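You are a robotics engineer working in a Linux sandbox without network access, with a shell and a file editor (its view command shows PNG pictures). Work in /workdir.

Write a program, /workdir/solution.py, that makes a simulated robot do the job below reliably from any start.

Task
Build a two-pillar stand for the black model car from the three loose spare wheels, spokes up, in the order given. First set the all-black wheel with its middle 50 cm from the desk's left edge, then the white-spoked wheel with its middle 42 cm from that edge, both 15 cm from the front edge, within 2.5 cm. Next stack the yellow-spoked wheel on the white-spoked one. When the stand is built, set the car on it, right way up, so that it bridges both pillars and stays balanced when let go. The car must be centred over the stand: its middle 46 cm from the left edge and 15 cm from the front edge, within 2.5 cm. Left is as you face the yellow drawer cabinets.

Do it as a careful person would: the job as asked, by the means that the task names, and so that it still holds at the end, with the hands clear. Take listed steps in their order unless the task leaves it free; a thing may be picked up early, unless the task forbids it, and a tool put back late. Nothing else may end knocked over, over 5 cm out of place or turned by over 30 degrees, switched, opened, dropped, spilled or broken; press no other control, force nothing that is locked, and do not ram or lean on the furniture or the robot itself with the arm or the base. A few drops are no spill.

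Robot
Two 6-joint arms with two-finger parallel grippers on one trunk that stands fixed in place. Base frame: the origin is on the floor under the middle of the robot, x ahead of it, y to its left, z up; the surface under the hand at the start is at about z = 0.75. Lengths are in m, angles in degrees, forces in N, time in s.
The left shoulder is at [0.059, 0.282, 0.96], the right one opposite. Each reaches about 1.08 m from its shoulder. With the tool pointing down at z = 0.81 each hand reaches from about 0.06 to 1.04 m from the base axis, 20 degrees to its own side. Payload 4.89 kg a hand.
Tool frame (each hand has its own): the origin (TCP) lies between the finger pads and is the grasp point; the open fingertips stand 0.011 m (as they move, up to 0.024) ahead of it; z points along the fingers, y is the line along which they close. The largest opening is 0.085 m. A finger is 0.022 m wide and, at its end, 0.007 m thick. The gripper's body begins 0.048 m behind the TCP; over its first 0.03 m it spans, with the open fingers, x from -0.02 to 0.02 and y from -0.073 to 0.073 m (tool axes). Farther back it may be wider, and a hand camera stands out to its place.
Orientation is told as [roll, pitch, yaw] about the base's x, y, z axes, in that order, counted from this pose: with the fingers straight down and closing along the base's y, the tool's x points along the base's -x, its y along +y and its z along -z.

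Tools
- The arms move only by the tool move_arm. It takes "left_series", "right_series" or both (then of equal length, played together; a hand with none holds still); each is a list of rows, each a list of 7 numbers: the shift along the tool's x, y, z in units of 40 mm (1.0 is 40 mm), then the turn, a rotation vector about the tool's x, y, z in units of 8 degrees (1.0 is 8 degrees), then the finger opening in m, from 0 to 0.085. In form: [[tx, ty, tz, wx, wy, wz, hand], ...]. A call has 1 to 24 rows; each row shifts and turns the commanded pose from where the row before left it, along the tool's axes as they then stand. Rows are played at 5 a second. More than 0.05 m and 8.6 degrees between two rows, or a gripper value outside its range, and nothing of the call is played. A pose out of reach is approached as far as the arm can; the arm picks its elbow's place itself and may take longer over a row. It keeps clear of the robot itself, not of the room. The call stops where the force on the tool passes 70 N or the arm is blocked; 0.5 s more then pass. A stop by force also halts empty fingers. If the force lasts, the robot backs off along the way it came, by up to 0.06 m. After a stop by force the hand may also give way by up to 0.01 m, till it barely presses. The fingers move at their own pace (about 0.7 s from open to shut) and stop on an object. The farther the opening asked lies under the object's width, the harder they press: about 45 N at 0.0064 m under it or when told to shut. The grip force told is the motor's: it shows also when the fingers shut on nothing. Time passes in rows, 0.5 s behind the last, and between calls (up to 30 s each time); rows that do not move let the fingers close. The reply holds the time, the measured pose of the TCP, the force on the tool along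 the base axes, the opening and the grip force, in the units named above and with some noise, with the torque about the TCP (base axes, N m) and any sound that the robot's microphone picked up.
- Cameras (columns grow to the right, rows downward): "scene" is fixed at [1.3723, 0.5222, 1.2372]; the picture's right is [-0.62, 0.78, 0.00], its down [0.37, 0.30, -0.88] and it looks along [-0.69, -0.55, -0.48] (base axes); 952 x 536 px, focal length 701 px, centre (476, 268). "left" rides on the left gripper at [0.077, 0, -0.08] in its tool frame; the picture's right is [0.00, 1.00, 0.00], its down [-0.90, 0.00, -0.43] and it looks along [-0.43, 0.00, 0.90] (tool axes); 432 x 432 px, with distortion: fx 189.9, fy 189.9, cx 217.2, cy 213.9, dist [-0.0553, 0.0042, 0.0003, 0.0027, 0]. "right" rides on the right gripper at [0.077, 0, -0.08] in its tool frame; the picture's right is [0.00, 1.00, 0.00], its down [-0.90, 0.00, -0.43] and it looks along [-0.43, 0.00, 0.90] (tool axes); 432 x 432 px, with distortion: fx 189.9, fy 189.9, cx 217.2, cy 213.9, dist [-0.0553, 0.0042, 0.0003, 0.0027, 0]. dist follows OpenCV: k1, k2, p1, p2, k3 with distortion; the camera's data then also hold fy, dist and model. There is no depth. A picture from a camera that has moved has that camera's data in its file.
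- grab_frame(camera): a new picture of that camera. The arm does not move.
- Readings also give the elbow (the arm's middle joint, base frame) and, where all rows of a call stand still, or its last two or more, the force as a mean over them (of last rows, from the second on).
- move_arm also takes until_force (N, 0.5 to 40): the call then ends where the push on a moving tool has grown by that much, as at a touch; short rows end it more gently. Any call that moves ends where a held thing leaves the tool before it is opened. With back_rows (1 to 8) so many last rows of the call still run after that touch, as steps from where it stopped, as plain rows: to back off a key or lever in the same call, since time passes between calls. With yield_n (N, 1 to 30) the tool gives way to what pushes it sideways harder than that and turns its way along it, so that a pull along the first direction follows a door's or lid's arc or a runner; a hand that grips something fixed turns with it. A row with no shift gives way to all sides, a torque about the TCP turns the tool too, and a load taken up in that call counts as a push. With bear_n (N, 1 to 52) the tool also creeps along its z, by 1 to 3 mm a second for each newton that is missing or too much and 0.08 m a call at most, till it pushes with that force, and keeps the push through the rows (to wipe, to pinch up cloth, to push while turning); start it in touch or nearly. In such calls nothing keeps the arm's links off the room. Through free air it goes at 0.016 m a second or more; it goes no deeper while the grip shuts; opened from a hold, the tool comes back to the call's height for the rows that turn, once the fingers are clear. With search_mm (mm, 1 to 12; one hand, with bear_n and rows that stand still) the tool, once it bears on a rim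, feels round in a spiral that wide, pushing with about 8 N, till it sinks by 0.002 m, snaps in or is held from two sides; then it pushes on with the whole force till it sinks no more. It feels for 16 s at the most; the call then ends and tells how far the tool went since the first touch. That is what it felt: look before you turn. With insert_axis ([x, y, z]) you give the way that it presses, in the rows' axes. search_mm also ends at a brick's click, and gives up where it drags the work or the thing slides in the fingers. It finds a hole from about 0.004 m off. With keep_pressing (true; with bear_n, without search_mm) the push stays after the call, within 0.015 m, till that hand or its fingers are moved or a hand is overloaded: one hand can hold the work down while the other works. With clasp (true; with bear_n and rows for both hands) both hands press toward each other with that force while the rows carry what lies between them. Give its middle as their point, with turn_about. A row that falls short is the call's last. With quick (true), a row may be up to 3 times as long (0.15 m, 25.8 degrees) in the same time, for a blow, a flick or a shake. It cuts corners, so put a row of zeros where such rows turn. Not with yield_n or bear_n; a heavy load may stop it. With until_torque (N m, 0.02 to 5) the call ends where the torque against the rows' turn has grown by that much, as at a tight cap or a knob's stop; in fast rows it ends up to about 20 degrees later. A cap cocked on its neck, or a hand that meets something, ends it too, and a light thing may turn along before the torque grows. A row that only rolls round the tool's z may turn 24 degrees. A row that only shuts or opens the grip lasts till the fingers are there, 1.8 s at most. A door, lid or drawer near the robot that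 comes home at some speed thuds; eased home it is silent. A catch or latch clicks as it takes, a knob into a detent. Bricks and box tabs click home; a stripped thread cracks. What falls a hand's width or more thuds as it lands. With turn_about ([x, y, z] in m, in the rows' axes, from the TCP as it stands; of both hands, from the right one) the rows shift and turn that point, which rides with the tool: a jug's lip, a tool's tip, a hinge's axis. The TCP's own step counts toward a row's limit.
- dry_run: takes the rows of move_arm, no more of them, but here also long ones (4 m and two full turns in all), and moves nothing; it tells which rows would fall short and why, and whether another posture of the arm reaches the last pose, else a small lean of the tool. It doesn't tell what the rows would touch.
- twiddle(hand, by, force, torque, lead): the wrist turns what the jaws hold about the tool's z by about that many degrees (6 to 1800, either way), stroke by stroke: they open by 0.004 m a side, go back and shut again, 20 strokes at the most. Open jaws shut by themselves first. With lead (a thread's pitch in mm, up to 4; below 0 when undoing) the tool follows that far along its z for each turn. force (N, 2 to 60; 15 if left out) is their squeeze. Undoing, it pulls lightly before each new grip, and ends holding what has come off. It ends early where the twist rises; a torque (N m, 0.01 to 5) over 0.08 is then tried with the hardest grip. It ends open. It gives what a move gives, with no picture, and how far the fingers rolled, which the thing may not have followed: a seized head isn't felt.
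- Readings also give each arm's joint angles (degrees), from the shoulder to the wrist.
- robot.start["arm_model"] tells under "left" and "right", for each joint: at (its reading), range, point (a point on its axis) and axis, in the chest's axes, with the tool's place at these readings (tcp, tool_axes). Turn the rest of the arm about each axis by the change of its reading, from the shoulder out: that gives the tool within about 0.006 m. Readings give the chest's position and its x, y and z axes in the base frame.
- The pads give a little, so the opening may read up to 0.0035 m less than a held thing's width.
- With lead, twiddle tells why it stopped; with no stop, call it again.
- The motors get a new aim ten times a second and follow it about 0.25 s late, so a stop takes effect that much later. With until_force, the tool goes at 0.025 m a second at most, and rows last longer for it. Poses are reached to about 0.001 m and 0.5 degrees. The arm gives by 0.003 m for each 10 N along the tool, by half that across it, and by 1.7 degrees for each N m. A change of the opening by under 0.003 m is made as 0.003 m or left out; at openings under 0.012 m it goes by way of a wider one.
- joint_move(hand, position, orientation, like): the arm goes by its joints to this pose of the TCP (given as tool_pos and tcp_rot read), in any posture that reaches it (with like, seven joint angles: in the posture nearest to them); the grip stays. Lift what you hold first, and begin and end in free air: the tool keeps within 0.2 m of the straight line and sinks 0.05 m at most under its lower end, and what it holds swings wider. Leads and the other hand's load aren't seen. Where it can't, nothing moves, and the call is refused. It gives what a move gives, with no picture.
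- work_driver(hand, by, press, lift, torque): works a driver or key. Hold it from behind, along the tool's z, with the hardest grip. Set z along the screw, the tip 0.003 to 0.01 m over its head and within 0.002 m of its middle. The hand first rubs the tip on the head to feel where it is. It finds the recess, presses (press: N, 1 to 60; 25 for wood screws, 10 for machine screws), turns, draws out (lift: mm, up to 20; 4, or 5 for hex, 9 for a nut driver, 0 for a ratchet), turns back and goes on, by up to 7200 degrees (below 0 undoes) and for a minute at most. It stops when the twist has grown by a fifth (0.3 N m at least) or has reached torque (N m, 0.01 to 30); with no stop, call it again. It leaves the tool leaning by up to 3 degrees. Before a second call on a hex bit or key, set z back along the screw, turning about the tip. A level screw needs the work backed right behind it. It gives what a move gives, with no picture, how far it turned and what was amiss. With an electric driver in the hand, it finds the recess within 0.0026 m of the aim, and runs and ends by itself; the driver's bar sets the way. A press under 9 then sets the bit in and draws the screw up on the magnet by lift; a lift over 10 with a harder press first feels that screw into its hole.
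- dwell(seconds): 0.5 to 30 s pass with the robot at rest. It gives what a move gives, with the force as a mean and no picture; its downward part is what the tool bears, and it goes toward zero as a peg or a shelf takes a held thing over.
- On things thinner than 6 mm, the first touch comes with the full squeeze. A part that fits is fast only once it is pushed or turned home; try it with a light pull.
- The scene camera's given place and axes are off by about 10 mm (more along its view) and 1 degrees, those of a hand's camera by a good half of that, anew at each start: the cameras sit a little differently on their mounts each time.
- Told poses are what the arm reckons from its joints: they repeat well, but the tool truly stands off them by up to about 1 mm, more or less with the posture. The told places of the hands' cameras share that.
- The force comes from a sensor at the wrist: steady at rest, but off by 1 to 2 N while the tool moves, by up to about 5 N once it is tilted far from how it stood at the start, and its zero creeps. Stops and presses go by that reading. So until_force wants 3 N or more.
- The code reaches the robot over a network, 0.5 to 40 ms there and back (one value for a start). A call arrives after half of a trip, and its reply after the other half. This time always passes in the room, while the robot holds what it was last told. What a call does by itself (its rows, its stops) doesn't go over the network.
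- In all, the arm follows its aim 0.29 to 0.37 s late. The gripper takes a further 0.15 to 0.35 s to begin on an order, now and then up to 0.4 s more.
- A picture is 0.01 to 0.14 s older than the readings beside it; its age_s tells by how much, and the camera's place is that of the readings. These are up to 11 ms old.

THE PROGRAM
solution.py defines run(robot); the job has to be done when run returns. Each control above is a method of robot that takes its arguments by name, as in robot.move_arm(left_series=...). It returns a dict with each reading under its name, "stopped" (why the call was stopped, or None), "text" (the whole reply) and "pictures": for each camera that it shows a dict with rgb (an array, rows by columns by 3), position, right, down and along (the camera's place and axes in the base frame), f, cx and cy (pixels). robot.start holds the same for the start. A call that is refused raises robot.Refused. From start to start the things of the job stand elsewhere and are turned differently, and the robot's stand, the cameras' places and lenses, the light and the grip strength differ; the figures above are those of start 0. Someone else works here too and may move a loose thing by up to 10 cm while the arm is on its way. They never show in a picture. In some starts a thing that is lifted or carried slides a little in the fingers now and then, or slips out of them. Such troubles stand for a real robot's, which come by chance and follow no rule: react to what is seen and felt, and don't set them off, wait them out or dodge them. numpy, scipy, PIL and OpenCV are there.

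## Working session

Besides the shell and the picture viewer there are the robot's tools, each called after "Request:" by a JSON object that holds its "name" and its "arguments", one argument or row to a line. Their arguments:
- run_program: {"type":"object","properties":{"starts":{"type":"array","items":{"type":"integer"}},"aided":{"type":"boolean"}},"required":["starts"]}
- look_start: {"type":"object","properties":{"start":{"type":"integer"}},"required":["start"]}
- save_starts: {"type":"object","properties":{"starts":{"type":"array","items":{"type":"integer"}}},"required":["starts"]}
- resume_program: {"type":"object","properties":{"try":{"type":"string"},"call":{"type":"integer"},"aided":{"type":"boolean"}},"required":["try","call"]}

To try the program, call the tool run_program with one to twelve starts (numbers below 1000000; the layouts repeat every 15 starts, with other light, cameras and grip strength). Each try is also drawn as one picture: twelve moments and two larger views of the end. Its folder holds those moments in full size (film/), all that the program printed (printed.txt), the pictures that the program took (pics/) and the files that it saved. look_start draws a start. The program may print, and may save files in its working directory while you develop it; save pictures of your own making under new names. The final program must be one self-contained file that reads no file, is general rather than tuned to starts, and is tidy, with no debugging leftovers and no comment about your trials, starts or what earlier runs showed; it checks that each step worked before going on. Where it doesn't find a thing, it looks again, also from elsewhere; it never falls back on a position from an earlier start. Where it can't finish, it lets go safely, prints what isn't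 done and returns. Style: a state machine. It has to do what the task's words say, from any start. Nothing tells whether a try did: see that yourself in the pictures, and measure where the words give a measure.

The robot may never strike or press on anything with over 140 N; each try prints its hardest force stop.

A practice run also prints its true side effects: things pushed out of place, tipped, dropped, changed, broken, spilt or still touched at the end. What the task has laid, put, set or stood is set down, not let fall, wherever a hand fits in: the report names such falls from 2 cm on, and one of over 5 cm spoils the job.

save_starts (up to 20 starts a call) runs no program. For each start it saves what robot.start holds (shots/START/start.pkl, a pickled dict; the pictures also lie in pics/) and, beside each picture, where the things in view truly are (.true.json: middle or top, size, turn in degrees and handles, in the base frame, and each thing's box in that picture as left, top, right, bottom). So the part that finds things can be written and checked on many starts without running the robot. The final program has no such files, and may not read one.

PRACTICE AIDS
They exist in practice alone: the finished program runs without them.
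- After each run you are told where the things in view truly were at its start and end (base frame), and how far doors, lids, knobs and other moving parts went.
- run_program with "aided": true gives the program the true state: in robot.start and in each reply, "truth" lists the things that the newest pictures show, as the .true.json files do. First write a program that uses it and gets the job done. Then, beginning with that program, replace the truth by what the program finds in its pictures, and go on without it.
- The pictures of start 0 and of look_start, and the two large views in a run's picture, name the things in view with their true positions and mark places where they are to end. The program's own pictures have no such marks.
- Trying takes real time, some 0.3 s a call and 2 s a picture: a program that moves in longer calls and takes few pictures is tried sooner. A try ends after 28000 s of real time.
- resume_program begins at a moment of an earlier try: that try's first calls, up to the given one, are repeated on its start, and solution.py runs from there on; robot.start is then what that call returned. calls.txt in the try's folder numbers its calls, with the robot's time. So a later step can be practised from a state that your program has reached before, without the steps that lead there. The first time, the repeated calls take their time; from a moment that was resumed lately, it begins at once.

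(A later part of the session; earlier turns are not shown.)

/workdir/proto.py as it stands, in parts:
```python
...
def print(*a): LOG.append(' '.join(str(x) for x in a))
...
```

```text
truly, at the end (base frame, m): black wheel middle [0.72, 0.1, 0.767], turned -89.0 degrees; desk front strip top [0.705, -0.35, 0.75], turned -90.0 degrees; white spoked wheel middle [0.721, 0.18, 0.76], turned -65.0 degrees; yellow spoked wheel middle [0.721, 0.179, 0.78], turned 73.0 degrees; model car chassis middle [0.72, 0.13, 0.811], turned 0.0 degrees; rear left car wheel middle [0.671, 0.212, 0.807], turned to -10.7 degrees (shut 0.0, open 360.0); rear right car wheel middle [0.769, 0.212, 0.808], turned to -7.6 degrees (shut 0.0, open 360.0); front left car wheel middle [0.671, 0.064, 0.797], turned to -9.3 degrees (shut 0.0, open 360.0); front right car wheel middle [0.769, 0.064, 0.797], turned to -3.7 degrees (shut 0.0, open 360.0); green label pack middle [0.885, 0.08, 0.758], turned -90.0 degrees; green pack lead middle [0.885, 0.175, 0.753]; green pack plug middle [0.888, 0.23, 0.753], turned 4.0 degrees; gold label pack middle [0.94, 0.08, 0.758], turned -90.0 degrees; gold pack lead middle [0.94, 0.175, 0.753]; gold pack plug middle [0.943, 0.23, 0.753], turned 4.0 degrees; sealed label carton middle [0.779, 0.407, 0.765], turned -90.0 degrees
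truly, parts that move: rear left car wheel turns from 0 (shut) to 360 (open) degrees: 0 at the start, -10.8 to 0 on the way, -10.7 at the end; front left car wheel turns from 0 (shut) to 360 (open) degrees: 0 at the start, -9.3 to 0 on the way, -9.3 at the end; rear right car wheel turns from 0 (shut) to 360 (open) degrees: 0 at the start, -7.6 to 0 on the way, -7.6 at the end; front right car wheel turns from 0 (shut) to 360 (open) degrees: 0 at the start, -3.7 to 2.5 on the way, -3.7 at the end; throttle trigger turns from 0 (shut) to 22 (open) degrees: 0 at the start, 0 to 0 on the way, 0 at the end; steering wheel turns from 0 (shut) to 35 (open) degrees: -0 at the start, -0 to -0 on the way, -0 at the end; steering trim knob turns from -120 (shut) to 120 (open) degrees: -0 at the start, -0 to -0 on the way, -0 at the end; steering rate knob turns from -120 (shut) to 120 (open) degrees: -0 at the start, -0 to -0 on the way, -0 at the end

start 7: the program ran to its end; ended at 128 s after 115 calls; force stops 0; side effects: none; picture: runs/004_start7/film.png
truly, at the start (base frame, m): black wheel middle [0.721, -0.103, 0.767], turned -2.0 degrees; desk front strip top [0.705, -0.35, 0.75], turned -90.0 degrees; white spoked wheel middle [0.836, -0.063, 0.76], turned -5.0 degrees; yellow spoked wheel middle [0.83, 0.251, 0.76], turned -87.0 degrees; model car chassis middle [0.752, -0.342, 0.782], turned 0.0 degrees; sealed label carton middle [0.75, 0.407, 0.765], turned -90.0 degrees; rear left car wheel middle [0.703, -0.261, 0.773], turned to 0.0 degrees (shut 0.0, open 360.0); front left car wheel middle [0.703, -0.409, 0.773], turned to 0.0 degrees (shut 0.0, open 360.0); rear right car wheel middle [0.801, -0.261, 0.773], turned to 0.0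 degrees (shut 0.0, open 360.0); steering trim knob middle [0.939, -0.388, 0.929], turned to -0.0 degrees (shut -120.0, open 120.0); steering rate knob middle [0.927, -0.407, 0.919], turned to -0.0 degrees (shut -120.0, open 120.0); brake knob middle [0.916, -0.426, 0.909], turned to -0.0 degrees (shut -120.0, open 120.0); throttle trim knob middle [0.956, -0.398, 0.929], turned to -0.0 degrees (shut -120.0, open 120.0); throttle rate knob middle [0.944, -0.417, 0.919], turned to -0.0 degrees (shut -120.0, open 120.0); green pack lead middle [0.885, 0.175, 0.753]; front right car wheel middle [0.801, -0.409, 0.773], turned to 0.0 degrees (shut 0.0, open 360.0)
truly, at the end (base frame, m): black wheel middle [0.721, 0.1, 0.767], turned 23.0 degrees; desk front strip top [0.705, -0.35, 0.75], turned -90.0 degrees; white spoked wheel middle [0.72, 0.18, 0.76], turned 15.0 degrees; yellow spoked wheel middle [0.72, 0.181, 0.78], turned -87.0 degrees; model car chassis middle [0.72, 0.13, 0.811], turned 0.0 degrees; rear left car wheel middle [0.671, 0.212, 0.808], turned to -0.2 degrees (shut 0.0, open 360.0); rear right car wheel middle [0.769, 0.212, 0.807], turned to -0.6 degrees (shut 0.0, open 360.0); front left car wheel middle [0.671, 0.064, 0.797], turned to 0.2 degrees (shut 0.0, open 360.0); front right car wheel middle [0.769, 0.064, 0.797], turned to -0.3 degrees (shut 0.0, open 360.0); green label pack middle [0.885, 0.08, 0.758], turned -90.0 degrees; green pack lead middle [0.885, 0.175, 0.753]; green pack plug middle [0.888, 0.23, 0.753], turned 4.0 degrees; gold label pack middle [0.94, 0.08, 0.758], turned -90.0 degrees; gold pack lead middle [0.94, 0.175, 0.753]; sealed label carton middle [0.75, 0.407, 0.765], turned -90.0 degrees; gold pack plug middle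 [0.943, 0.23, 0.753], turned 4.0 degrees
truly, parts that move: rear left car wheel turns from 0 (shut) to 360 (open) degrees: 0 at the start, -0.2 to 0 on the way, -0.2 at the end; front left car wheel turns from 0 (shut) to 360 (open) degrees: 0 at the start, 0 to 0.2 on the way, 0.2 at the end; rear right car wheel turns from 0 (shut) to 360 (open) degrees: 0 at the start, -0.6 to 0 on the way, -0.6 at the end; steering trim knob turns from -120 (shut) to 120 (open) degrees: -0 at the start, -0 to -0 on the way, -0 at the end; steering rate knob turns from -120 (shut) to 120 (open) degrees: -0 at the start, -0 to -0 on the way, -0 at the end; brake knob turns from -120 (shut) to 120 (open) degrees: -0 at the start, -0 to -0 on the way, -0 at the end; throttle trim knob turns from -120 (shut) to 120 (open) degrees: -0 at the start, -0 to -0 on the way, -0 at the end; throttle rate knob turns from -120 (shut) to 120 (open) degrees: -0 at the start, -0 to -0 on the way, -0 at the end

start 8: the program ran to its end; ended at 137 s after 122 calls; force stops 0; side effects: none; picture: runs/004_start8/film.png
truly, at the start (base frame, m): black wheel middle [0.719, -0.05, 0.767], turned -90.0 degrees; desk front strip top [0.705, -0.3, 0.75], turned -90.0 degrees; white spoked wheel middle [0.829, -0.02, 0.76], turned -90.0 degrees; yellow spoked wheel middle [0.848, 0.329, 0.76], turned -169.0 degrees; model car chassis middle [0.767, -0.342, 0.782], turned 0.0 degrees; rear left car wheel middle [0.718, -0.261, 0.773], turned to 0.0 degrees (shut 0.0, open 360.0); rear right car wheel middle [0.816, -0.261, 0.773], turned to 0.0 degrees (shut 0.0, open 360.0); front left car wheel middle [0.718, -0.409, 0.773], turned to 0.0 degrees (shut 0.0, open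 360.0); sealed label carton middle [0.729, 0.457, 0.765], turned -90.0 degrees; steering trim knob middle [0.939, -0.338, 0.929], turned to -0.0 degrees (shut -120.0, open 120.0); steering rate knob middle [0.927, -0.357, 0.919], turned to -0.0 degrees (shut -120.0, open 120.0); bind plug middle [0.908, -0.164, 0.767], turned -78.0 degrees; receiver middle [0.891, -0.167, 0.757], turned -78.0 degrees; throttle trim knob middle [0.956, -0.348, 0.929], turned to -0.0 degrees (shut -120.0, open 120.0); green pack plug middle [0.888, 0.28, 0.753], turned 4.0 degrees; front right car wheel middle [0.816, -0.409, 0.773], turned to 0.0 degrees (shut 0.0, open 360.0)
truly, at the end (base frame, m): black wheel middle [0.721, 0.151, 0.767], turned -65.0 degrees; desk front strip top [0.705, -0.3, 0.75], turned -90.0 degrees; white spoked wheel middle [0.719, 0.23, 0.76], turned -71.0 degrees; yellow spoked wheel middle [0.719, 0.229, 0.78], turned -163.0 degrees; model car chassis middle [0.72, 0.181, 0.811], turned 0.0 degrees; rear right car wheel middle [0.769, 0.263, 0.808], turned to -7.9 degrees (shut 0.0, open 360.0); rear left car wheel middle [0.671, 0.262, 0.808], turned to -19.1 degrees (shut 0.0, open 360.0); front right car wheel middle [0.77, 0.115, 0.797], turned to -16.9 degrees (shut 0.0, open 360.0); front left car wheel middle [0.672, 0.114, 0.797], turned to -10.1 degrees (shut 0.0, open 360.0); green label pack middle [0.885, 0.13, 0.758], turned -90.0 degrees; green pack lead middle [0.885, 0.225, 0.753]; green pack plug middle [0.888, 0.28, 0.753], turned 4.0 degrees; sealed label carton middle [0.729, 0.457, 0.765], turned -90.0 degrees; gold label pack middle [0.94, 0.13, 0.758], turned -90.0 degrees; gold pack lead middle [0.94, 0.225, 0.753]; gold pack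 plug middle [0.943, 0.28, 0.753], turned 4.0 degrees
truly, parts that move: rear left car wheel turns from 0 (shut) to 360 (open) degrees: 0 at the start, -19.1 to 0 on the way, -19.1 at the end; rear right car wheel turns from 0 (shut) to 360 (open) degrees: 0 at the start, -7.9 to 0.1 on the way, -7.9 at the end; front left car wheel turns from 0 (shut) to 360 (open) degrees: 0 at the start, -10.4 to 0.1 on the way, -10.1 at the end; steering trim knob turns from -120 (shut) to 120 (open) degrees: -0 at the start, -0 to -0 on the way, -0 at the end; steering rate knob turns from -120 (shut) to 120 (open) degrees: -0 at the start, -0 to -0 on the way, -0 at the end; throttle trim knob turns from -120 (shut) to 120 (open) degrees: -0 at the start, -0 to -0 on the way, -0 at the end; front right car wheel turns from 0 (shut) to 360 (open) degrees: 0 at the start, -17 to 0.8 on the way, -16.9 at the end; throttle trigger turns from 0 (shut) to 22 (open) degrees: 0 at the start, 0 to 0 on the way, 0 at the end

start 9: the program ran to its end; ended at 120 s after 103 calls; force stops 0; side effects: none; picture: runs/004_start9/film.png
truly, at the start (base frame, m): black wheel middle [0.727, -0.061, 0.767], turned -82.0 degrees; desk front strip top [0.655, -0.3, 0.75], turned -90.0 degrees; white spoked wheel middle [0.825, -0.02, 0.76], turned -90.0 degrees; yellow spoked wheel middle [0.842, 0.363, 0.76], turned -104.0 degrees; model car chassis middle [0.774, -0.308, 0.782], turned 0.0 degrees; sealed label carton middle [0.725, 0.457, 0.765], turned -90.0 degrees; rear left car wheel middle [0.725, -0.227, 0.773], turned to 0.0 degrees (shut 0.0, open 360.0); green pack plug middle [0.838, 0.28, 0.753], turned 4.0 degrees; green pack lead middle [0.835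, 0.225, 0.753]; gold pack plug middle [0.893, 0.28, 0.753], turned 4.0 degrees; gold pack lead middle [0.89, 0.225, 0.753]; front left car wheel middle [0.725, -0.375, 0.773], turned to 0.0 degrees (shut 0.0, open 360.0); green label pack middle [0.835, 0.13, 0.758], turned -90.0 degrees; rear right car wheel middle [0.823, -0.227, 0.773], turned to 0.0 degrees (shut 0.0, open 360.0); gold label pack middle [0.89, 0.13, 0.758], turned -90.0 degrees; steering rate knob middle [0.877, -0.357, 0.919], turned to -0.0 degrees (shut -120.0, open 120.0)
truly, at the end (base frame, m): black wheel middle [0.67, 0.149, 0.767], turned -55.0 degrees; desk front strip top [0.655, -0.3, 0.75], turned -90.0 degrees; white spoked wheel middle [0.67, 0.229, 0.76], turned -65.0 degrees; yellow spoked wheel middle [0.671, 0.23, 0.78], turned -104.0 degrees; model car chassis middle [0.67, 0.18, 0.811], turned 0.0 degrees; rear left car wheel middle [0.621, 0.262, 0.808], turned to -0.2 degrees (shut 0.0, open 360.0); rear right car wheel middle [0.719, 0.262, 0.808], turned to -0.5 degrees (shut 0.0, open 360.0); front left car wheel middle [0.622, 0.114, 0.797], turned to 0.0 degrees (shut 0.0, open 360.0); front right car wheel middle [0.72, 0.114, 0.797], turned to -0.0 degrees (shut 0.0, open 360.0); green label pack middle [0.835, 0.13, 0.758], turned -90.0 degrees; green pack lead middle [0.835, 0.225, 0.753]; green pack plug middle [0.838, 0.28, 0.753], turned 4.0 degrees; sealed label carton middle [0.725, 0.457, 0.765], turned -90.0 degrees; gold label pack middle [0.89, 0.13, 0.758], turned -90.0 degrees; gold pack lead middle [0.89, 0.225, 0.753]; gold pack plug middle [0.893, 0.28, 0.753], turned 4.0 degrees
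truly, parts that move: rear left car wheel turns from 0 (shut) to 360 (open) degrees: 0 at the start, -0.2 to 0 on the way, -0.2 at the end; front left car wheel turns from 0 (shut) to 360 (open) degrees: 0 at the start, 0 to 0.1 on the way, 0 at the end; rear right car wheel turns from 0 (shut) to 360 (open) degrees: 0 at the start, -0.5 to 0 on the way, -0.5 at the end; steering rate knob turns from -120 (shut) to 120 (open) degrees: -0 at the start, -0 to -0 on the way, -0 at the end; brake knob turns from -120 (shut) to 120 (open) degrees: -0 at the start, -0 to -0 on the way, -0 at the end; throttle trigger turns from 0 (shut) to 22 (open) degrees: 0 at the start, 0 to 0 on the way, 0 at the end; steering trim knob turns from -120 (shut) to 120 (open) degrees: -0 at the start, -0 to -0 on the way, -0 at the end; throttle trim knob turns from -120 (shut) to 120 (open) degrees: -0 at the start, -0 to -0 on the way, -0 at the end

start 10: the program ran to its end; ended at 146 s after 134 calls; force stops 0; side effects: none; picture: runs/004_start10/film.png
truly, at the start (base frame, m): black wheel middle [0.787, -0.138, 0.767], turned 14.0 degrees; desk front strip top [0.705, -0.4, 0.75], turned -90.0 degrees; white spoked wheel middle [0.874, -0.12, 0.76], turned -90.0 degrees; yellow spoked wheel middle [0.893, 0.276, 0.76], turned -126.0 degrees; model car chassis middle [0.801, -0.293, 0.782], turned 0.0 degrees; sealed label carton middle [0.774, 0.357, 0.765], turned -90.0 degrees; rear left car wheel middle [0.752, -0.212, 0.773], turned to 0.0 degrees (shut 0.0, open 360.0); front left car wheel middle [0.752, -0.36, 0.773], turned to 0.0 degrees (shut 0.0, open 360.0)
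truly, at the end (base frame, m): black wheel middle [0.719, 0.05, 0.767], turned 39.0 degrees; desk front strip top [0.705, -0.4, 0.75], turned -90.0 degrees; white spoked wheel middle [0.721, 0.131, 0.76], turned -81.0 degrees; yellow spoked wheel middle [0.72, 0.131, 0.78], turned -120.0 degrees; model car chassis middle [0.72, 0.08, 0.811], turned 0.0 degrees; rear left car wheel middle [0.671, 0.162, 0.808], turned to -0.9 degrees (shut 0.0, open 360.0); rear right car wheel middle [0.769, 0.162, 0.808], turned to -0.5 degrees (shut 0.0, open 360.0); front left car wheel middle [0.671, 0.014, 0.797], turned to -1.1 degrees (shut 0.0, open 360.0); front right car wheel middle [0.769, 0.014, 0.797], turned to 0.8 degrees (shut 0.0, open 360.0); green label pack middle [0.885, 0.03, 0.758], turned -90.0 degrees; green pack lead middle [0.885, 0.125, 0.753]; green pack plug middle [0.888, 0.18, 0.753], turned 4.0 degrees; gold label pack middle [0.94, 0.03, 0.758], turned -90.0 degrees; gold pack lead middle [0.94, 0.125, 0.753]; gold pack plug middle [0.943, 0.18, 0.753], turned 4.0 degrees; sealed label carton middle [0.774, 0.357, 0.765], turned -90.0 degrees
truly, parts that move: rear left car wheel turns from 0 (shut) to 360 (open) degrees: 0 at the start, -0.9 to 0 on the way, -0.9 at the end; front left car wheel turns from 0 (shut) to 360 (open) degrees: 0 at the start, -1.1 to 0 on the way, -1.1 at the end; rear right car wheel turns from 0 (shut) to 360 (open) degrees: 0 at the start, -0.5 to 0 on the way, -0.5 at the end; front right car wheel turns from 0 (shut) to 360 (open) degrees: 0 at the start, 0 to 0.8 on the way, 0.8 at the end; throttle trigger turns from 0 (shut) to 22 (open) degrees: 0 at the start, 0 to 0 on the way, 0 at the end; transmitter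 power switch slides from 0 (shut) to 5 (open) mm: 0 at the start, 0 to 0 on the way, 0 at the end; servo spline turns from -60 (shut) to 60 (open) degrees: -0 at the start, -0 to -0 on the way, -0 at the end; load test key slides from 0 (shut) to 2 (open) mm: -0 at the start, -0 to -0 on the way, -0 at the end

start 11: the program ran to its end; ended at 108 s after 101 calls; force stops 0; side effects: none; picture: runs/004_start11/film.png
truly, at the start (base frame, m): black wheel middle [0.738, -0.06, 0.767], turned -91.0 degrees; desk front strip top [0.755, -0.3, 0.75], turned -90.0 degrees; white spoked wheel middle [0.854, -0.03, 0.76], turned -91.0 degrees; yellow spoked wheel middle [0.865, 0.37, 0.76], turned -66.0 degrees; model car chassis middle [0.773, -0.343, 0.782], turned 0.0 degrees; rear left car wheel middle [0.724, -0.262, 0.773], turned to 0.0 degrees (shut 0.0, open 360.0); front left car wheel middle [0.724, -0.41, 0.773], turned to 0.0 degrees (shut 0.0, open 360.0); sealed label carton middle [0.754, 0.457, 0.765], turned -90.0 degrees; rear right car wheel middle [0.822, -0.262, 0.773], turned to 0.0 degrees (shut 0.0, open 360.0); front right car wheel middle [0.822, -0.41, 0.773], turned to 0.0 degrees (shut 0.0, open 360.0)
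truly, at the end (base frame, m): black wheel middle [0.76, 0.138, 0.767], turned -64.0 degrees; desk front strip top [0.755, -0.3, 0.75], turned -90.0 degrees; white spoked wheel middle [0.772, 0.229, 0.76], turned -66.0 degrees; yellow spoked wheel middle [0.772, 0.229, 0.78], turned -64.0 degrees; model car chassis middle [0.77, 0.18, 0.812], turned 0.0 degrees; front left car wheel middle [0.721, 0.114, 0.798], turned to -0.4 degrees (shut 0.0, open 360.0); front right car wheel middle [0.819, 0.113, 0.798], turned to 0.6 degrees (shut 0.0, open 360.0); rear left car wheel middle [0.721, 0.261, 0.807], turned to -0.5 degrees (shut 0.0, open 360.0); rear right car wheel middle [0.819, 0.261, 0.807], turned to -0.5 degrees (shut 0.0, open 360.0); green label pack middle [0.935, 0.13, 0.758], turned -90.0 degrees; green pack lead middle [0.935, 0.225, 0.753]; green pack plug middle [0.938, 0.28, 0.753], turned 4.0 degrees; sealed label carton middle [0.754, 0.457, 0.765], turned -90.0 degrees; gold label pack middle [0.99, 0.13, 0.758], turned -90.0 degrees; gold pack lead middle [0.99, 0.225, 0.753]; gold pack plug middle [0.993, 0.28, 0.753], turned 4.0 degrees
truly, parts that move: rear left car wheel turns from 0 (shut) to 360 (open) degrees: 0 at the start, -0.5 to 0 on the way, -0.5 at the end; front left car wheel turns from 0 (shut) to 360 (open) degrees: 0 at the start, -0.4 to 0 on the way, -0.4 at the end; rear right car wheel turns from 0 (shut) to 360 (open) degrees: 0 at the start, -0.5 to 0 on the way, -0.5 at the end; front right car wheel turns from 0 (shut) to 360 (open) degrees: 0 at the start, 0 to 0.6 on the way, 0.6 at the end; throttle trigger turns from 0 (shut) to 22 (open) degrees: 0 at the start, 0 to 0 on the way, 0 at the end; steering wheel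 turns from 0 (shut) to 35 (open) degrees: -0 at the start, -0 to -0 on the way, -0 at the end; steering trim knob turns from -120 (shut) to 120 (open) degrees: -0 at the start, -0 to -0 on the way, -0 at the end; steering rate knob turns from -120 (shut) to 120 (open) degrees: -0 at the start, -0 to -0 on the way, -0 at the end

start 12: the program ran to its end; ended at 117 s after 101 calls; force stops 0; side effects: none; picture: runs/004_start12/film.png
truly, at the start (base frame, m): black wheel middle [0.766, -0.159, 0.767], turned 151.0 degrees; desk front strip top [0.705, -0.4, 0.75], turned -90.0 degrees; white spoked wheel middle [0.879, -0.12, 0.76], turned -90.0 degrees; yellow spoked wheel middle [0.885, 0.215, 0.76], turned -6.0 degrees; model car chassis middle [0.787, -0.467, 0.782], turned 0.0 degrees; rear left car wheel middle [0.738, -0.386, 0.773], turned to 0.0 degrees (shut 0.0, open 360.0); rear right car wheel middle [0.836, -0.386, 0.773], turned to 0.0 degrees (shut 0.0, open 360.0); steering trim knob middle [0.939, -0.438, 0.929], turned to -0.0 degrees (shut -120.0, open 120.0); front left car wheel middle [0.738, -0.534, 0.773], turned to 0.0 degrees (shut 0.0, open 360.0); sealed label carton middle [0.779, 0.357, 0.765], turned -90.0 degrees; bind plug middle [0.908, -0.264, 0.767], turned -78.0 degrees; receiver middle [0.891, -0.267, 0.757], turned -78.0 degrees; steering servo middle [0.903, -0.306, 0.757], turned -68.0 degrees; throttle trigger middle [0.969, -0.407, 0.871], turned to 0.0 degrees (shut 0.0, open 22.0); bind loop middle [0.926, -0.262, 0.783]; transmitter middle [0.955, -0.431, 0.846], turned -121.0 degrees
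truly, at the end (base frame, m): black wheel middle [0.721, 0.049, 0.767], turned 176.0 degrees; white spoked wheel middle [0.72, 0.129, 0.76], turned -71.0 degrees; yellow spoked wheel middle [0.72, 0.129, 0.78], turned -6.0 degrees; model car chassis middle [0.721, 0.081, 0.811], turned 0.0 degrees; rear left car wheel middle [0.672, 0.162, 0.808], turned to -0.2 degrees (shut 0.0, open 360.0); rear right car wheel middle [0.77, 0.162, 0.808], turned to -0.7 degrees (shut 0.0, open 360.0); front left car wheel middle [0.671, 0.015, 0.797], turned to 0.3 degrees (shut 0.0, open 360.0); front right car wheel middle [0.769, 0.014, 0.797], turned to -0.5 degrees (shut 0.0, open 360.0); green label pack middle [0.885, 0.03, 0.758], turned -90.0 degrees; green pack lead middle [0.885, 0.125, 0.753]; green pack plug middle [0.888, 0.18, 0.753], turned 4.0 degrees; gold label pack middle [0.94, 0.03, 0.758], turned -90.0 degrees; gold pack lead middle [0.94, 0.125, 0.753]; gold pack plug middle [0.943, 0.18, 0.753], turned 4.0 degrees; sealed label carton middle [0.779, 0.357, 0.765], turned -90.0 degrees; load test key middle [1.057, 0.075, 0.778], slid to -0.0 (shut 0.0, open 0.002)
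truly, parts that move: rear left car wheel turns from 0 (shut) to 360 (open) degrees: 0 at the start, -0.2 to 0 on the way, -0.2 at the end; rear right car wheel turns from 0 (shut) to 360 (open) degrees: 0 at the start, -0.7 to 0 on the way, -0.7 at the end; steering trim knob turns from -120 (shut) to 120 (open) degrees: -0 at the start, -0 to -0 on the way, -0 at the end; front left car wheel turns from 0 (shut) to 360 (open) degrees: 0 at the start, 0 to 0.3 on the way, 0.3 at the end; throttle trigger turns from 0 (shut) to 22 (open) degrees: 0 at the start, 0 to 0 on the way, 0 at the end; transmitter power switch slides from 0 (shut) to 5 (open) mm: 0 at the start, 0 to 0 on the way, 0 at the end; servo spline turns from -60 (shut) to 60 (open) degrees: -0 at the start, -0 to -0 on the way, -0 at the end; load test key slides from 0 (shut) to 2 (open) mm: -0 at the start, -0 to -0 on the way, -0 at the end

start 13: the program ran to its end; ended at 116 s after 102 calls; force stops 0; side effects: none; picture: runs/004_start13/film.png
truly, at the start (base frame, m): black wheel middle [0.705, -0.084, 0.767], turned 152.0 degrees; desk front strip top [0.705, -0.35, 0.75], turned -90.0 degrees; white spoked wheel middle [0.832, -0.07, 0.76], turned -90.0 degrees; yellow spoked wheel middle [0.822, 0.257, 0.76], turned 83.0 degrees; model car chassis middle [0.735, -0.383, 0.782], turned 0.0 degrees; rear left car wheel middle [0.686, -0.302, 0.773], turned to 0.0 degrees (shut 0.0, open 360.0); rear right car wheel middle [0.784, -0.302, 0.773], turned to 0.0 degrees (shut 0.0, open 360.0); steering trim knob middle [0.939, -0.388, 0.929], turned to -0.0 degrees (shut -120.0, open 120.0); steering rate knob middle [0.927, -0.407, 0.919], turned to -0.0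 degrees (shut -120.0, open 120.0); brake knob middle [0.916, -0.426, 0.909], turned to -0.0 degrees (shut -120.0, open 120.0); throttle trim knob middle [0.956, -0.398, 0.929], turned to -0.0 degrees (shut -120.0, open 120.0); throttle rate knob middle [0.944, -0.417, 0.919], turned to -0.0 degrees (shut -120.0, open 120.0); front left car wheel middle [0.686, -0.45, 0.773], turned to 0.0 degrees (shut 0.0, open 360.0); throttle trigger middle [0.969, -0.357, 0.871], turned to 0.0 degrees (shut 0.0, open 22.0); bind plug middle [0.908, -0.214, 0.767], turned -78.0 degrees; bind loop middle [0.926, -0.212, 0.783]
truly, at the end (base frame, m): black wheel middle [0.719, 0.101, 0.767], turned -178.0 degrees; desk front strip top [0.705, -0.35, 0.75], turned -90.0 degrees; white spoked wheel middle [0.72, 0.179, 0.76], turned -65.0 degrees; yellow spoked wheel middle [0.721, 0.179, 0.78], turned 83.0 degrees; model car chassis middle [0.719, 0.131, 0.811], turned 0.0 degrees; rear right car wheel middle [0.768, 0.212, 0.808], turned to -0.9 degrees (shut 0.0, open 360.0); rear left car wheel middle [0.67, 0.212, 0.807], turned to -0.8 degrees (shut 0.0, open 360.0); front right car wheel middle [0.768, 0.065, 0.797], turned to -0.2 degrees (shut 0.0, open 360.0); front left car wheel middle [0.67, 0.064, 0.797], turned to -0.5 degrees (shut 0.0, open 360.0); green label pack middle [0.885, 0.08, 0.758], turned -90.0 degrees; green pack lead middle [0.885, 0.175, 0.753]; green pack plug middle [0.888, 0.23, 0.753], turned 4.0 degrees; sealed label carton middle [0.732, 0.407, 0.765], turned -90.0 degrees; gold label pack middle [0.94, 0.08, 0.758], turned -90.0 degrees; gold pack lead middle [0.94, 0.175, 0.753]; gold pack plug middle [0.943, 0.23, 0.753], turned 4.0 degrees
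truly, parts that move: rear left car wheel turns from 0 (shut) to 360 (open) degrees: 0 at the start, -0.8 to 0 on the way, -0.8 at the end; rear right car wheel turns from 0 (shut) to 360 (open) degrees: 0 at the start, -0.9 to 0 on the way, -0.9 at the end; steering trim knob turns from -120 (shut) to 120 (open) degrees: -0 at the start, -0 to -0 on the way, -0 at the end; steering rate knob turns from -120 (shut) to 120 (open) degrees: -0 at the start, -0 to -0 on the way, -0 at the end; brake knob turns from -120 (shut) to 120 (open) degrees: -0 at the start, -0 to -0 on the way, -0 at the end; throttle trim knob turns from -120 (shut) to 120 (open) degrees: -0 at the start, -0 to -0 on the way, -0 at the end; throttle rate knob turns from -120 (shut) to 120 (open) degrees: -0 at the start, -0 to -0 on the way, -0 at the end; front left car wheel turns from 0 (shut) to 360 (open) degrees: 0 at the start, -0.5 to 0 on the way, -0.5 at the end

start 14: the program ran to its end; ended at 113 s after 100 calls; force stops 0; side effects: none; picture: runs/004_start14/film.png
truly, at the start (base frame, m): black wheel middle [0.737, -0.081, 0.767], turned -66.0 degrees; desk front strip top [0.705, -0.35, 0.75], turned -90.0 degrees; white spoked wheel middle [0.86, -0.07, 0.76], turned -90.0 degrees; yellow spoked wheel middle [0.861, 0.328, 0.76], turned -72.0 degrees; model car chassis middle [0.78, -0.307, 0.782], turned 0.0 degrees; rear left car wheel middle [0.731, -0.226, 0.773], turned to 0.0 degrees (shut 0.0, open 360.0); front left car wheel middle [0.731, -0.374, 0.773], turned to 0.0 degrees (shut 0.0, open 360.0); rear right car wheel middle [0.829, -0.226, 0.773], turned to 0.0 degrees (shut 0.0, open 360.0); sealed label carton middle [0.76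, 0.407, 0.765], turned -90.0 degrees; front right car wheel middle [0.829, -0.374, 0.773], turned to 0.0 degrees (shut 0.0, open 360.0); bind plug middle [0.908, -0.214, 0.767], turned -78.0 degrees; receiver middle [0.891, -0.217, 0.757], turned -78.0 degrees; bind loop middle [0.926, -0.212, 0.783]; steering servo middle [0.903, -0.256, 0.757], turned -68.0 degrees; servo lead middle [0.927, -0.234, 0.761]; throttle lead middle [0.947, -0.205, 0.775]
truly, at the end (base frame, m): black wheel middle [0.72, 0.1, 0.767], turned -40.0 degrees; desk front strip top [0.705, -0.35, 0.75], turned -90.0 degrees; white spoked wheel middle [0.72, 0.179, 0.76], turned -64.0 degrees; yellow spoked wheel middle [0.719, 0.178, 0.78], turned -72.0 degrees; model car chassis middle [0.721, 0.129, 0.811], turned 0.0 degrees; rear left car wheel middle [0.671, 0.211, 0.808], turned to -0.3 degrees (shut 0.0, open 360.0); rear right car wheel middle [0.769, 0.211, 0.808], turned to -1.3 degrees (shut 0.0, open 360.0); front left car wheel middle [0.672, 0.063, 0.797], turned to -0.1 degrees (shut 0.0, open 360.0); front right car wheel middle [0.77, 0.063, 0.797], turned to 0.7 degrees (shut 0.0, open 360.0); green label pack middle [0.885, 0.08, 0.758], turned -90.0 degrees; green pack lead middle [0.885, 0.175, 0.753]; green pack plug middle [0.888, 0.23, 0.753], turned 4.0 degrees; gold label pack middle [0.94, 0.08, 0.758], turned -90.0 degrees; gold pack lead middle [0.94, 0.175, 0.753]; sealed label carton middle [0.76, 0.407, 0.765], turned -90.0 degrees; gold pack plug middle [0.943, 0.23, 0.753], turned 4.0 degrees
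truly, parts that move: rear left car wheel turns from 0 (shut) to 360 (open) degrees: 0 at the start, -0.6 to 0 on the way, -0.3 at the end; front left car wheel turns from 0 (shut) to 360 (open) degrees: 0 at the start, -0.3 to 0 on the way, -0.1 at the end; rear right car wheel turns from 0 (shut) to 360 (open) degrees: 0 at the start, -1.3 to 0 on the way, -1.3 at the end; front right car wheel turns from 0 (shut) to 360 (open) degrees: 0 at the start, 0 to 0.7 on the way, 0.7 at the end; steering trim knob turns from -120 (shut) to 120 (open) degrees: -0 at the start, -0 to -0 on the way, -0 at the end; steering rate knob turns from -120 (shut) to 120 (open) degrees: -0 at the start, -0 to -0 on the way, -0 at the end; brake knob turns from -120 (shut) to 120 (open) degrees: -0 at the start, -0 to -0 on the way, -0 at the end; throttle trim knob turns from -120 (shut) to 120 (open) degrees: -0 at the start, -0 to -0 on the way, -0 at the end
```

```bash
cd /workdir; cat > events.py <<'E'
import pickle,glob,sys,numpy as np
NAMES=['black wheel','white spoked wheel','yellow spoked wheel','model car chassis']
for d in sorted(glob.glob('runs/00[34]_*'),key=lambda s:int(s.split('start')[1])):
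    L=pickle.load(open(d+'/log.pkl','rb')); prev={}; ev=[]
    for c,r in L:
        tag=r['tag']; w=tag.split(' ')[0]
        for t in r['truth']:
            n=t['name']
            if 'size' not in t or 'centre' not in t: continue
            p=np.array(t['centre']); mine=n in tag
            if n in prev:
                dp=p-prev[n][0]
                if mine and w in('lifted','over'):
                    tcp=np.array(r['last'][c+'_tool_pos']); rel=p-tcp
                    if abs(rel[2]-prev[n][2][2])>.002 or abs(np.hypot(*rel[:2])-np.hypot(*prev[n][2][:2]))>.003 or t['tilt']>(6 if n==NAMES[3] else 2):
                        ev.append(f"  {tag[:14]}: rel {np.round(prev[n][2]*1000)}->{np.round(rel*1000)} pos {p} yaw {t['yaw']} tilt {t['tilt']} w {r['last'][c+'_width']} stop {str(r['last']['stopped'])[:150]}")
                elif not(mine and w in('set',)) and np.linalg.norm(dp)>.0035:
                    ev.append(f"  {tag[:14]}: {n[:6]} moved {np.round(dp*1000)} since '{prev[n][1][:14]}' yaw {prev[n][3]}->{t['yaw']} tilt {t['tilt']}")
            prev[n]=(p,tag,p-np.array(r['last'][c+'_tool_pos']) if c!='scene' else None,t['yaw'])
    print(d); print('\n'.join(ev))
E
python3 events.py; grep -h -A25 LOST runs/004_start4/log.txt | grep -v "^left\|^right_\|chest" | cut -c1-300 | head -12
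```

```text
runs/003_start0
  near black whe: black  moved [15. 50.  0.] since 'hover black wh' yaw 174.0->177.0 tilt 0
  near black whe: black  moved [2. 6. 0.] since 'near black whe' yaw 177.0->177.0 tilt 0
  gripped black : black  moved [ 2. -4.  0.] since 'down black whe' yaw 177.0->178.0 tilt 0
runs/004_start1
  near white spo: white  moved [-14. -11.   0.] since 'hover white sp' yaw -90.0->-88.0 tilt 0
  near white spo: white  moved [-65. -48.   0.] since 'near white spo' yaw -88.0->-89.0 tilt 0
runs/003_start2
  over model car: rel [-0. -7. 13.]->[-0. -8. -1.] pos [0.672 0.181 0.814] yaw 0.0 tilt 7 w 0.066 stop None
runs/004_start4
  over model car: rel [ 0. -7. 12.]->[  1. -80. -33.] pos [ 0.722 -0.013  0.782] yaw 0.0 tilt 0 w 0.0552 stop stopped in row 14 (right hand): the held thing left the tool; the commanded pose is now the measured one
runs/004_start5
  near black whe: black  moved [ 14. -45.   0.] since 'hover black wh' yaw -90.0->-87.0 tilt 0
  near black whe: black  moved [  7. -23.   0.] since 'near black whe' yaw -87.0->-87.0 tilt 0
  gripped black : model  moved [0. 5. 0.] since 'down black whe' yaw 0.0->0.0 tilt 0
runs/004_start6
  over model car: rel [-0. -8. 12.]->[  9. -65. -34.] pos [ 0.78  -0.125  0.782] yaw 0.0 tilt 0 w 0.0552 stop stopped in row 9 (right hand): the held thing left the tool; the commanded pose is now the measured one
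runs/004_start7
  near white spo: white  moved [-1.  7.  0.] since 'hover white sp' yaw -5.0->-5.0 tilt 0
  down white spo: white  moved [-4. 64.  0.] since 'near white spo' yaw -5.0->-11.0 tilt 0
  lifted white s: rel [ -6.  71. -14.]->[ -5.  71. -60.] pos [0.831 0.008 0.76 ] yaw -11.0 tilt 0 w 0.0331 stop None
runs/004_start8
  near yellow sp: yellow moved [28. -2.  0.] since 'hover yellow s' yaw -169.0->-164.0 tilt 0
  near yellow sp: yellow moved [40. -1.  0.] since 'near yellow sp' yaw -164.0->-166.0 tilt 0
  over model car: rel [ 1. -8. 12.]->[  6. -68. -33.] pos [ 0.762 -0.283  0.782] yaw -1.0 tilt 0 w 0.0552 stop stopped in row 6 (right hand): the held thing left the tool; the commanded pose is now the measured one
runs/004_start9
  near black whe: black  moved [-25.  52.   0.] since 'hover black wh' yaw -82.0->-79.0 tilt 0
runs/004_start10
  over white spo: rel [  0.  -0. -14.]->[ 38. -64. -60.] pos [ 0.855 -0.09   0.76 ] yaw -107.0 tilt 0 w 0.0333 stop stopped in row 5 (right hand): the held thing left the tool; the commanded pose is now the measured one
  over yellow sp: rel [  0.  -0. -15.]->[ 45.  38. -59.] pos [0.843 0.233 0.76 ] yaw -120.0 tilt 0 w 0.0333 stop stopped in row 6 (left hand): the held thing left the tool; the commanded pose is now the measured one
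runs/004_start11
  over black whe: rel [ 1. -1. -8.]->[-10. -12. -28.] pos [0.76  0.137 0.767] yaw -64.0 tilt 1 w 0.044 stop None
  over model car: rel [-0. -6. 11.]->[ 0. -7.  4.] pos [0.771 0.18  0.817] yaw 0.0 tilt 5 w 0.068 stop None
runs/004_start12

runs/004_start13
  near black whe: black  moved [-69.  -9.   0.] since 'hover black wh' yaw 152.0->157.0 tilt 0
runs/004_start14
  over model car: rel [ 0. -7. 12.]->[ 0. -9.  8.] pos [0.721 0.129 0.826] yaw 0.0 tilt 6 w 0.068 stop None
LOST time_s: 103.9
right joints allow a turn about the tool's z of: [50.0, -290.0]
stopped in row 14 (right hand): the held thing left the tool; the commanded pose is now the measured one
right grip [0.7213, 0.0672, 0.8147] [0.2, 2.7, -89.9] F [0.4, 0.0, 0.0] [0.0, 0.05, 0.01] w 0.0852 0.1 elb 59.7 None 105.3 []
right [0.7209 0.0611 0.9446] [0.7204, 0.0608, 0.9449] [0.3, 2.7, -89.9] F [0.2, -0.2, -0.2] [0.03, 0.03, -0.01] w 0.0852 0.1 elb 52.4 None 106.7 []
  snap lost model car chassis [('black', [0.72, 0.15, 0.767], -65.0, 0), ('white', [0.72, 0.231, 0.76], -119.0, 0), ('yello', [0.72, 0.231, 0.78], 76.0, 0), ('model', [0.722, -0.013, 0.782], 0.0, 0)]
model car chassis lean 0
right [ 0.722  -0.006   0.9449] [0.7222, -0.0058, 0.9448] [-0.1, 0.1, -89.9] F [0.1, 0.1, -0.1] [-0.03, 0.01, -0.01] w 0.0852 0.0 elb 60.3 None 107.9 []
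```

```bash
cd /workdir; cat > t4.py <<'E'
import pickle,glob,cv2,numpy as np
ims=[]
tags=['hover black','near white','over yellow','placed yellow','lifted model','placed model']
for k,d in enumerate(sorted(glob.glob('runs/00[34]_*'),key=lambda s:int(s.split('start')[1]))[:12]):
    L=pickle.load(open(d+'/log.pkl','rb'))
    tag=tags[k%6]
    c,r=[x for x in L if x[1]['tag'].startswith(tag)][-1]
    im=r['pictures'][c]['rgb'][...,::-1].copy(); cv2.putText(im,d[9:]+' '+tag,(5,15),0,.5,(0,255,0)); ims.append(im)
cv2.imwrite('pics/var.png',np.vstack([np.hstack(ims[i:i+4]) for i in (0,4,8)]))
E
python3 t4.py
```

```text
(no output)
```

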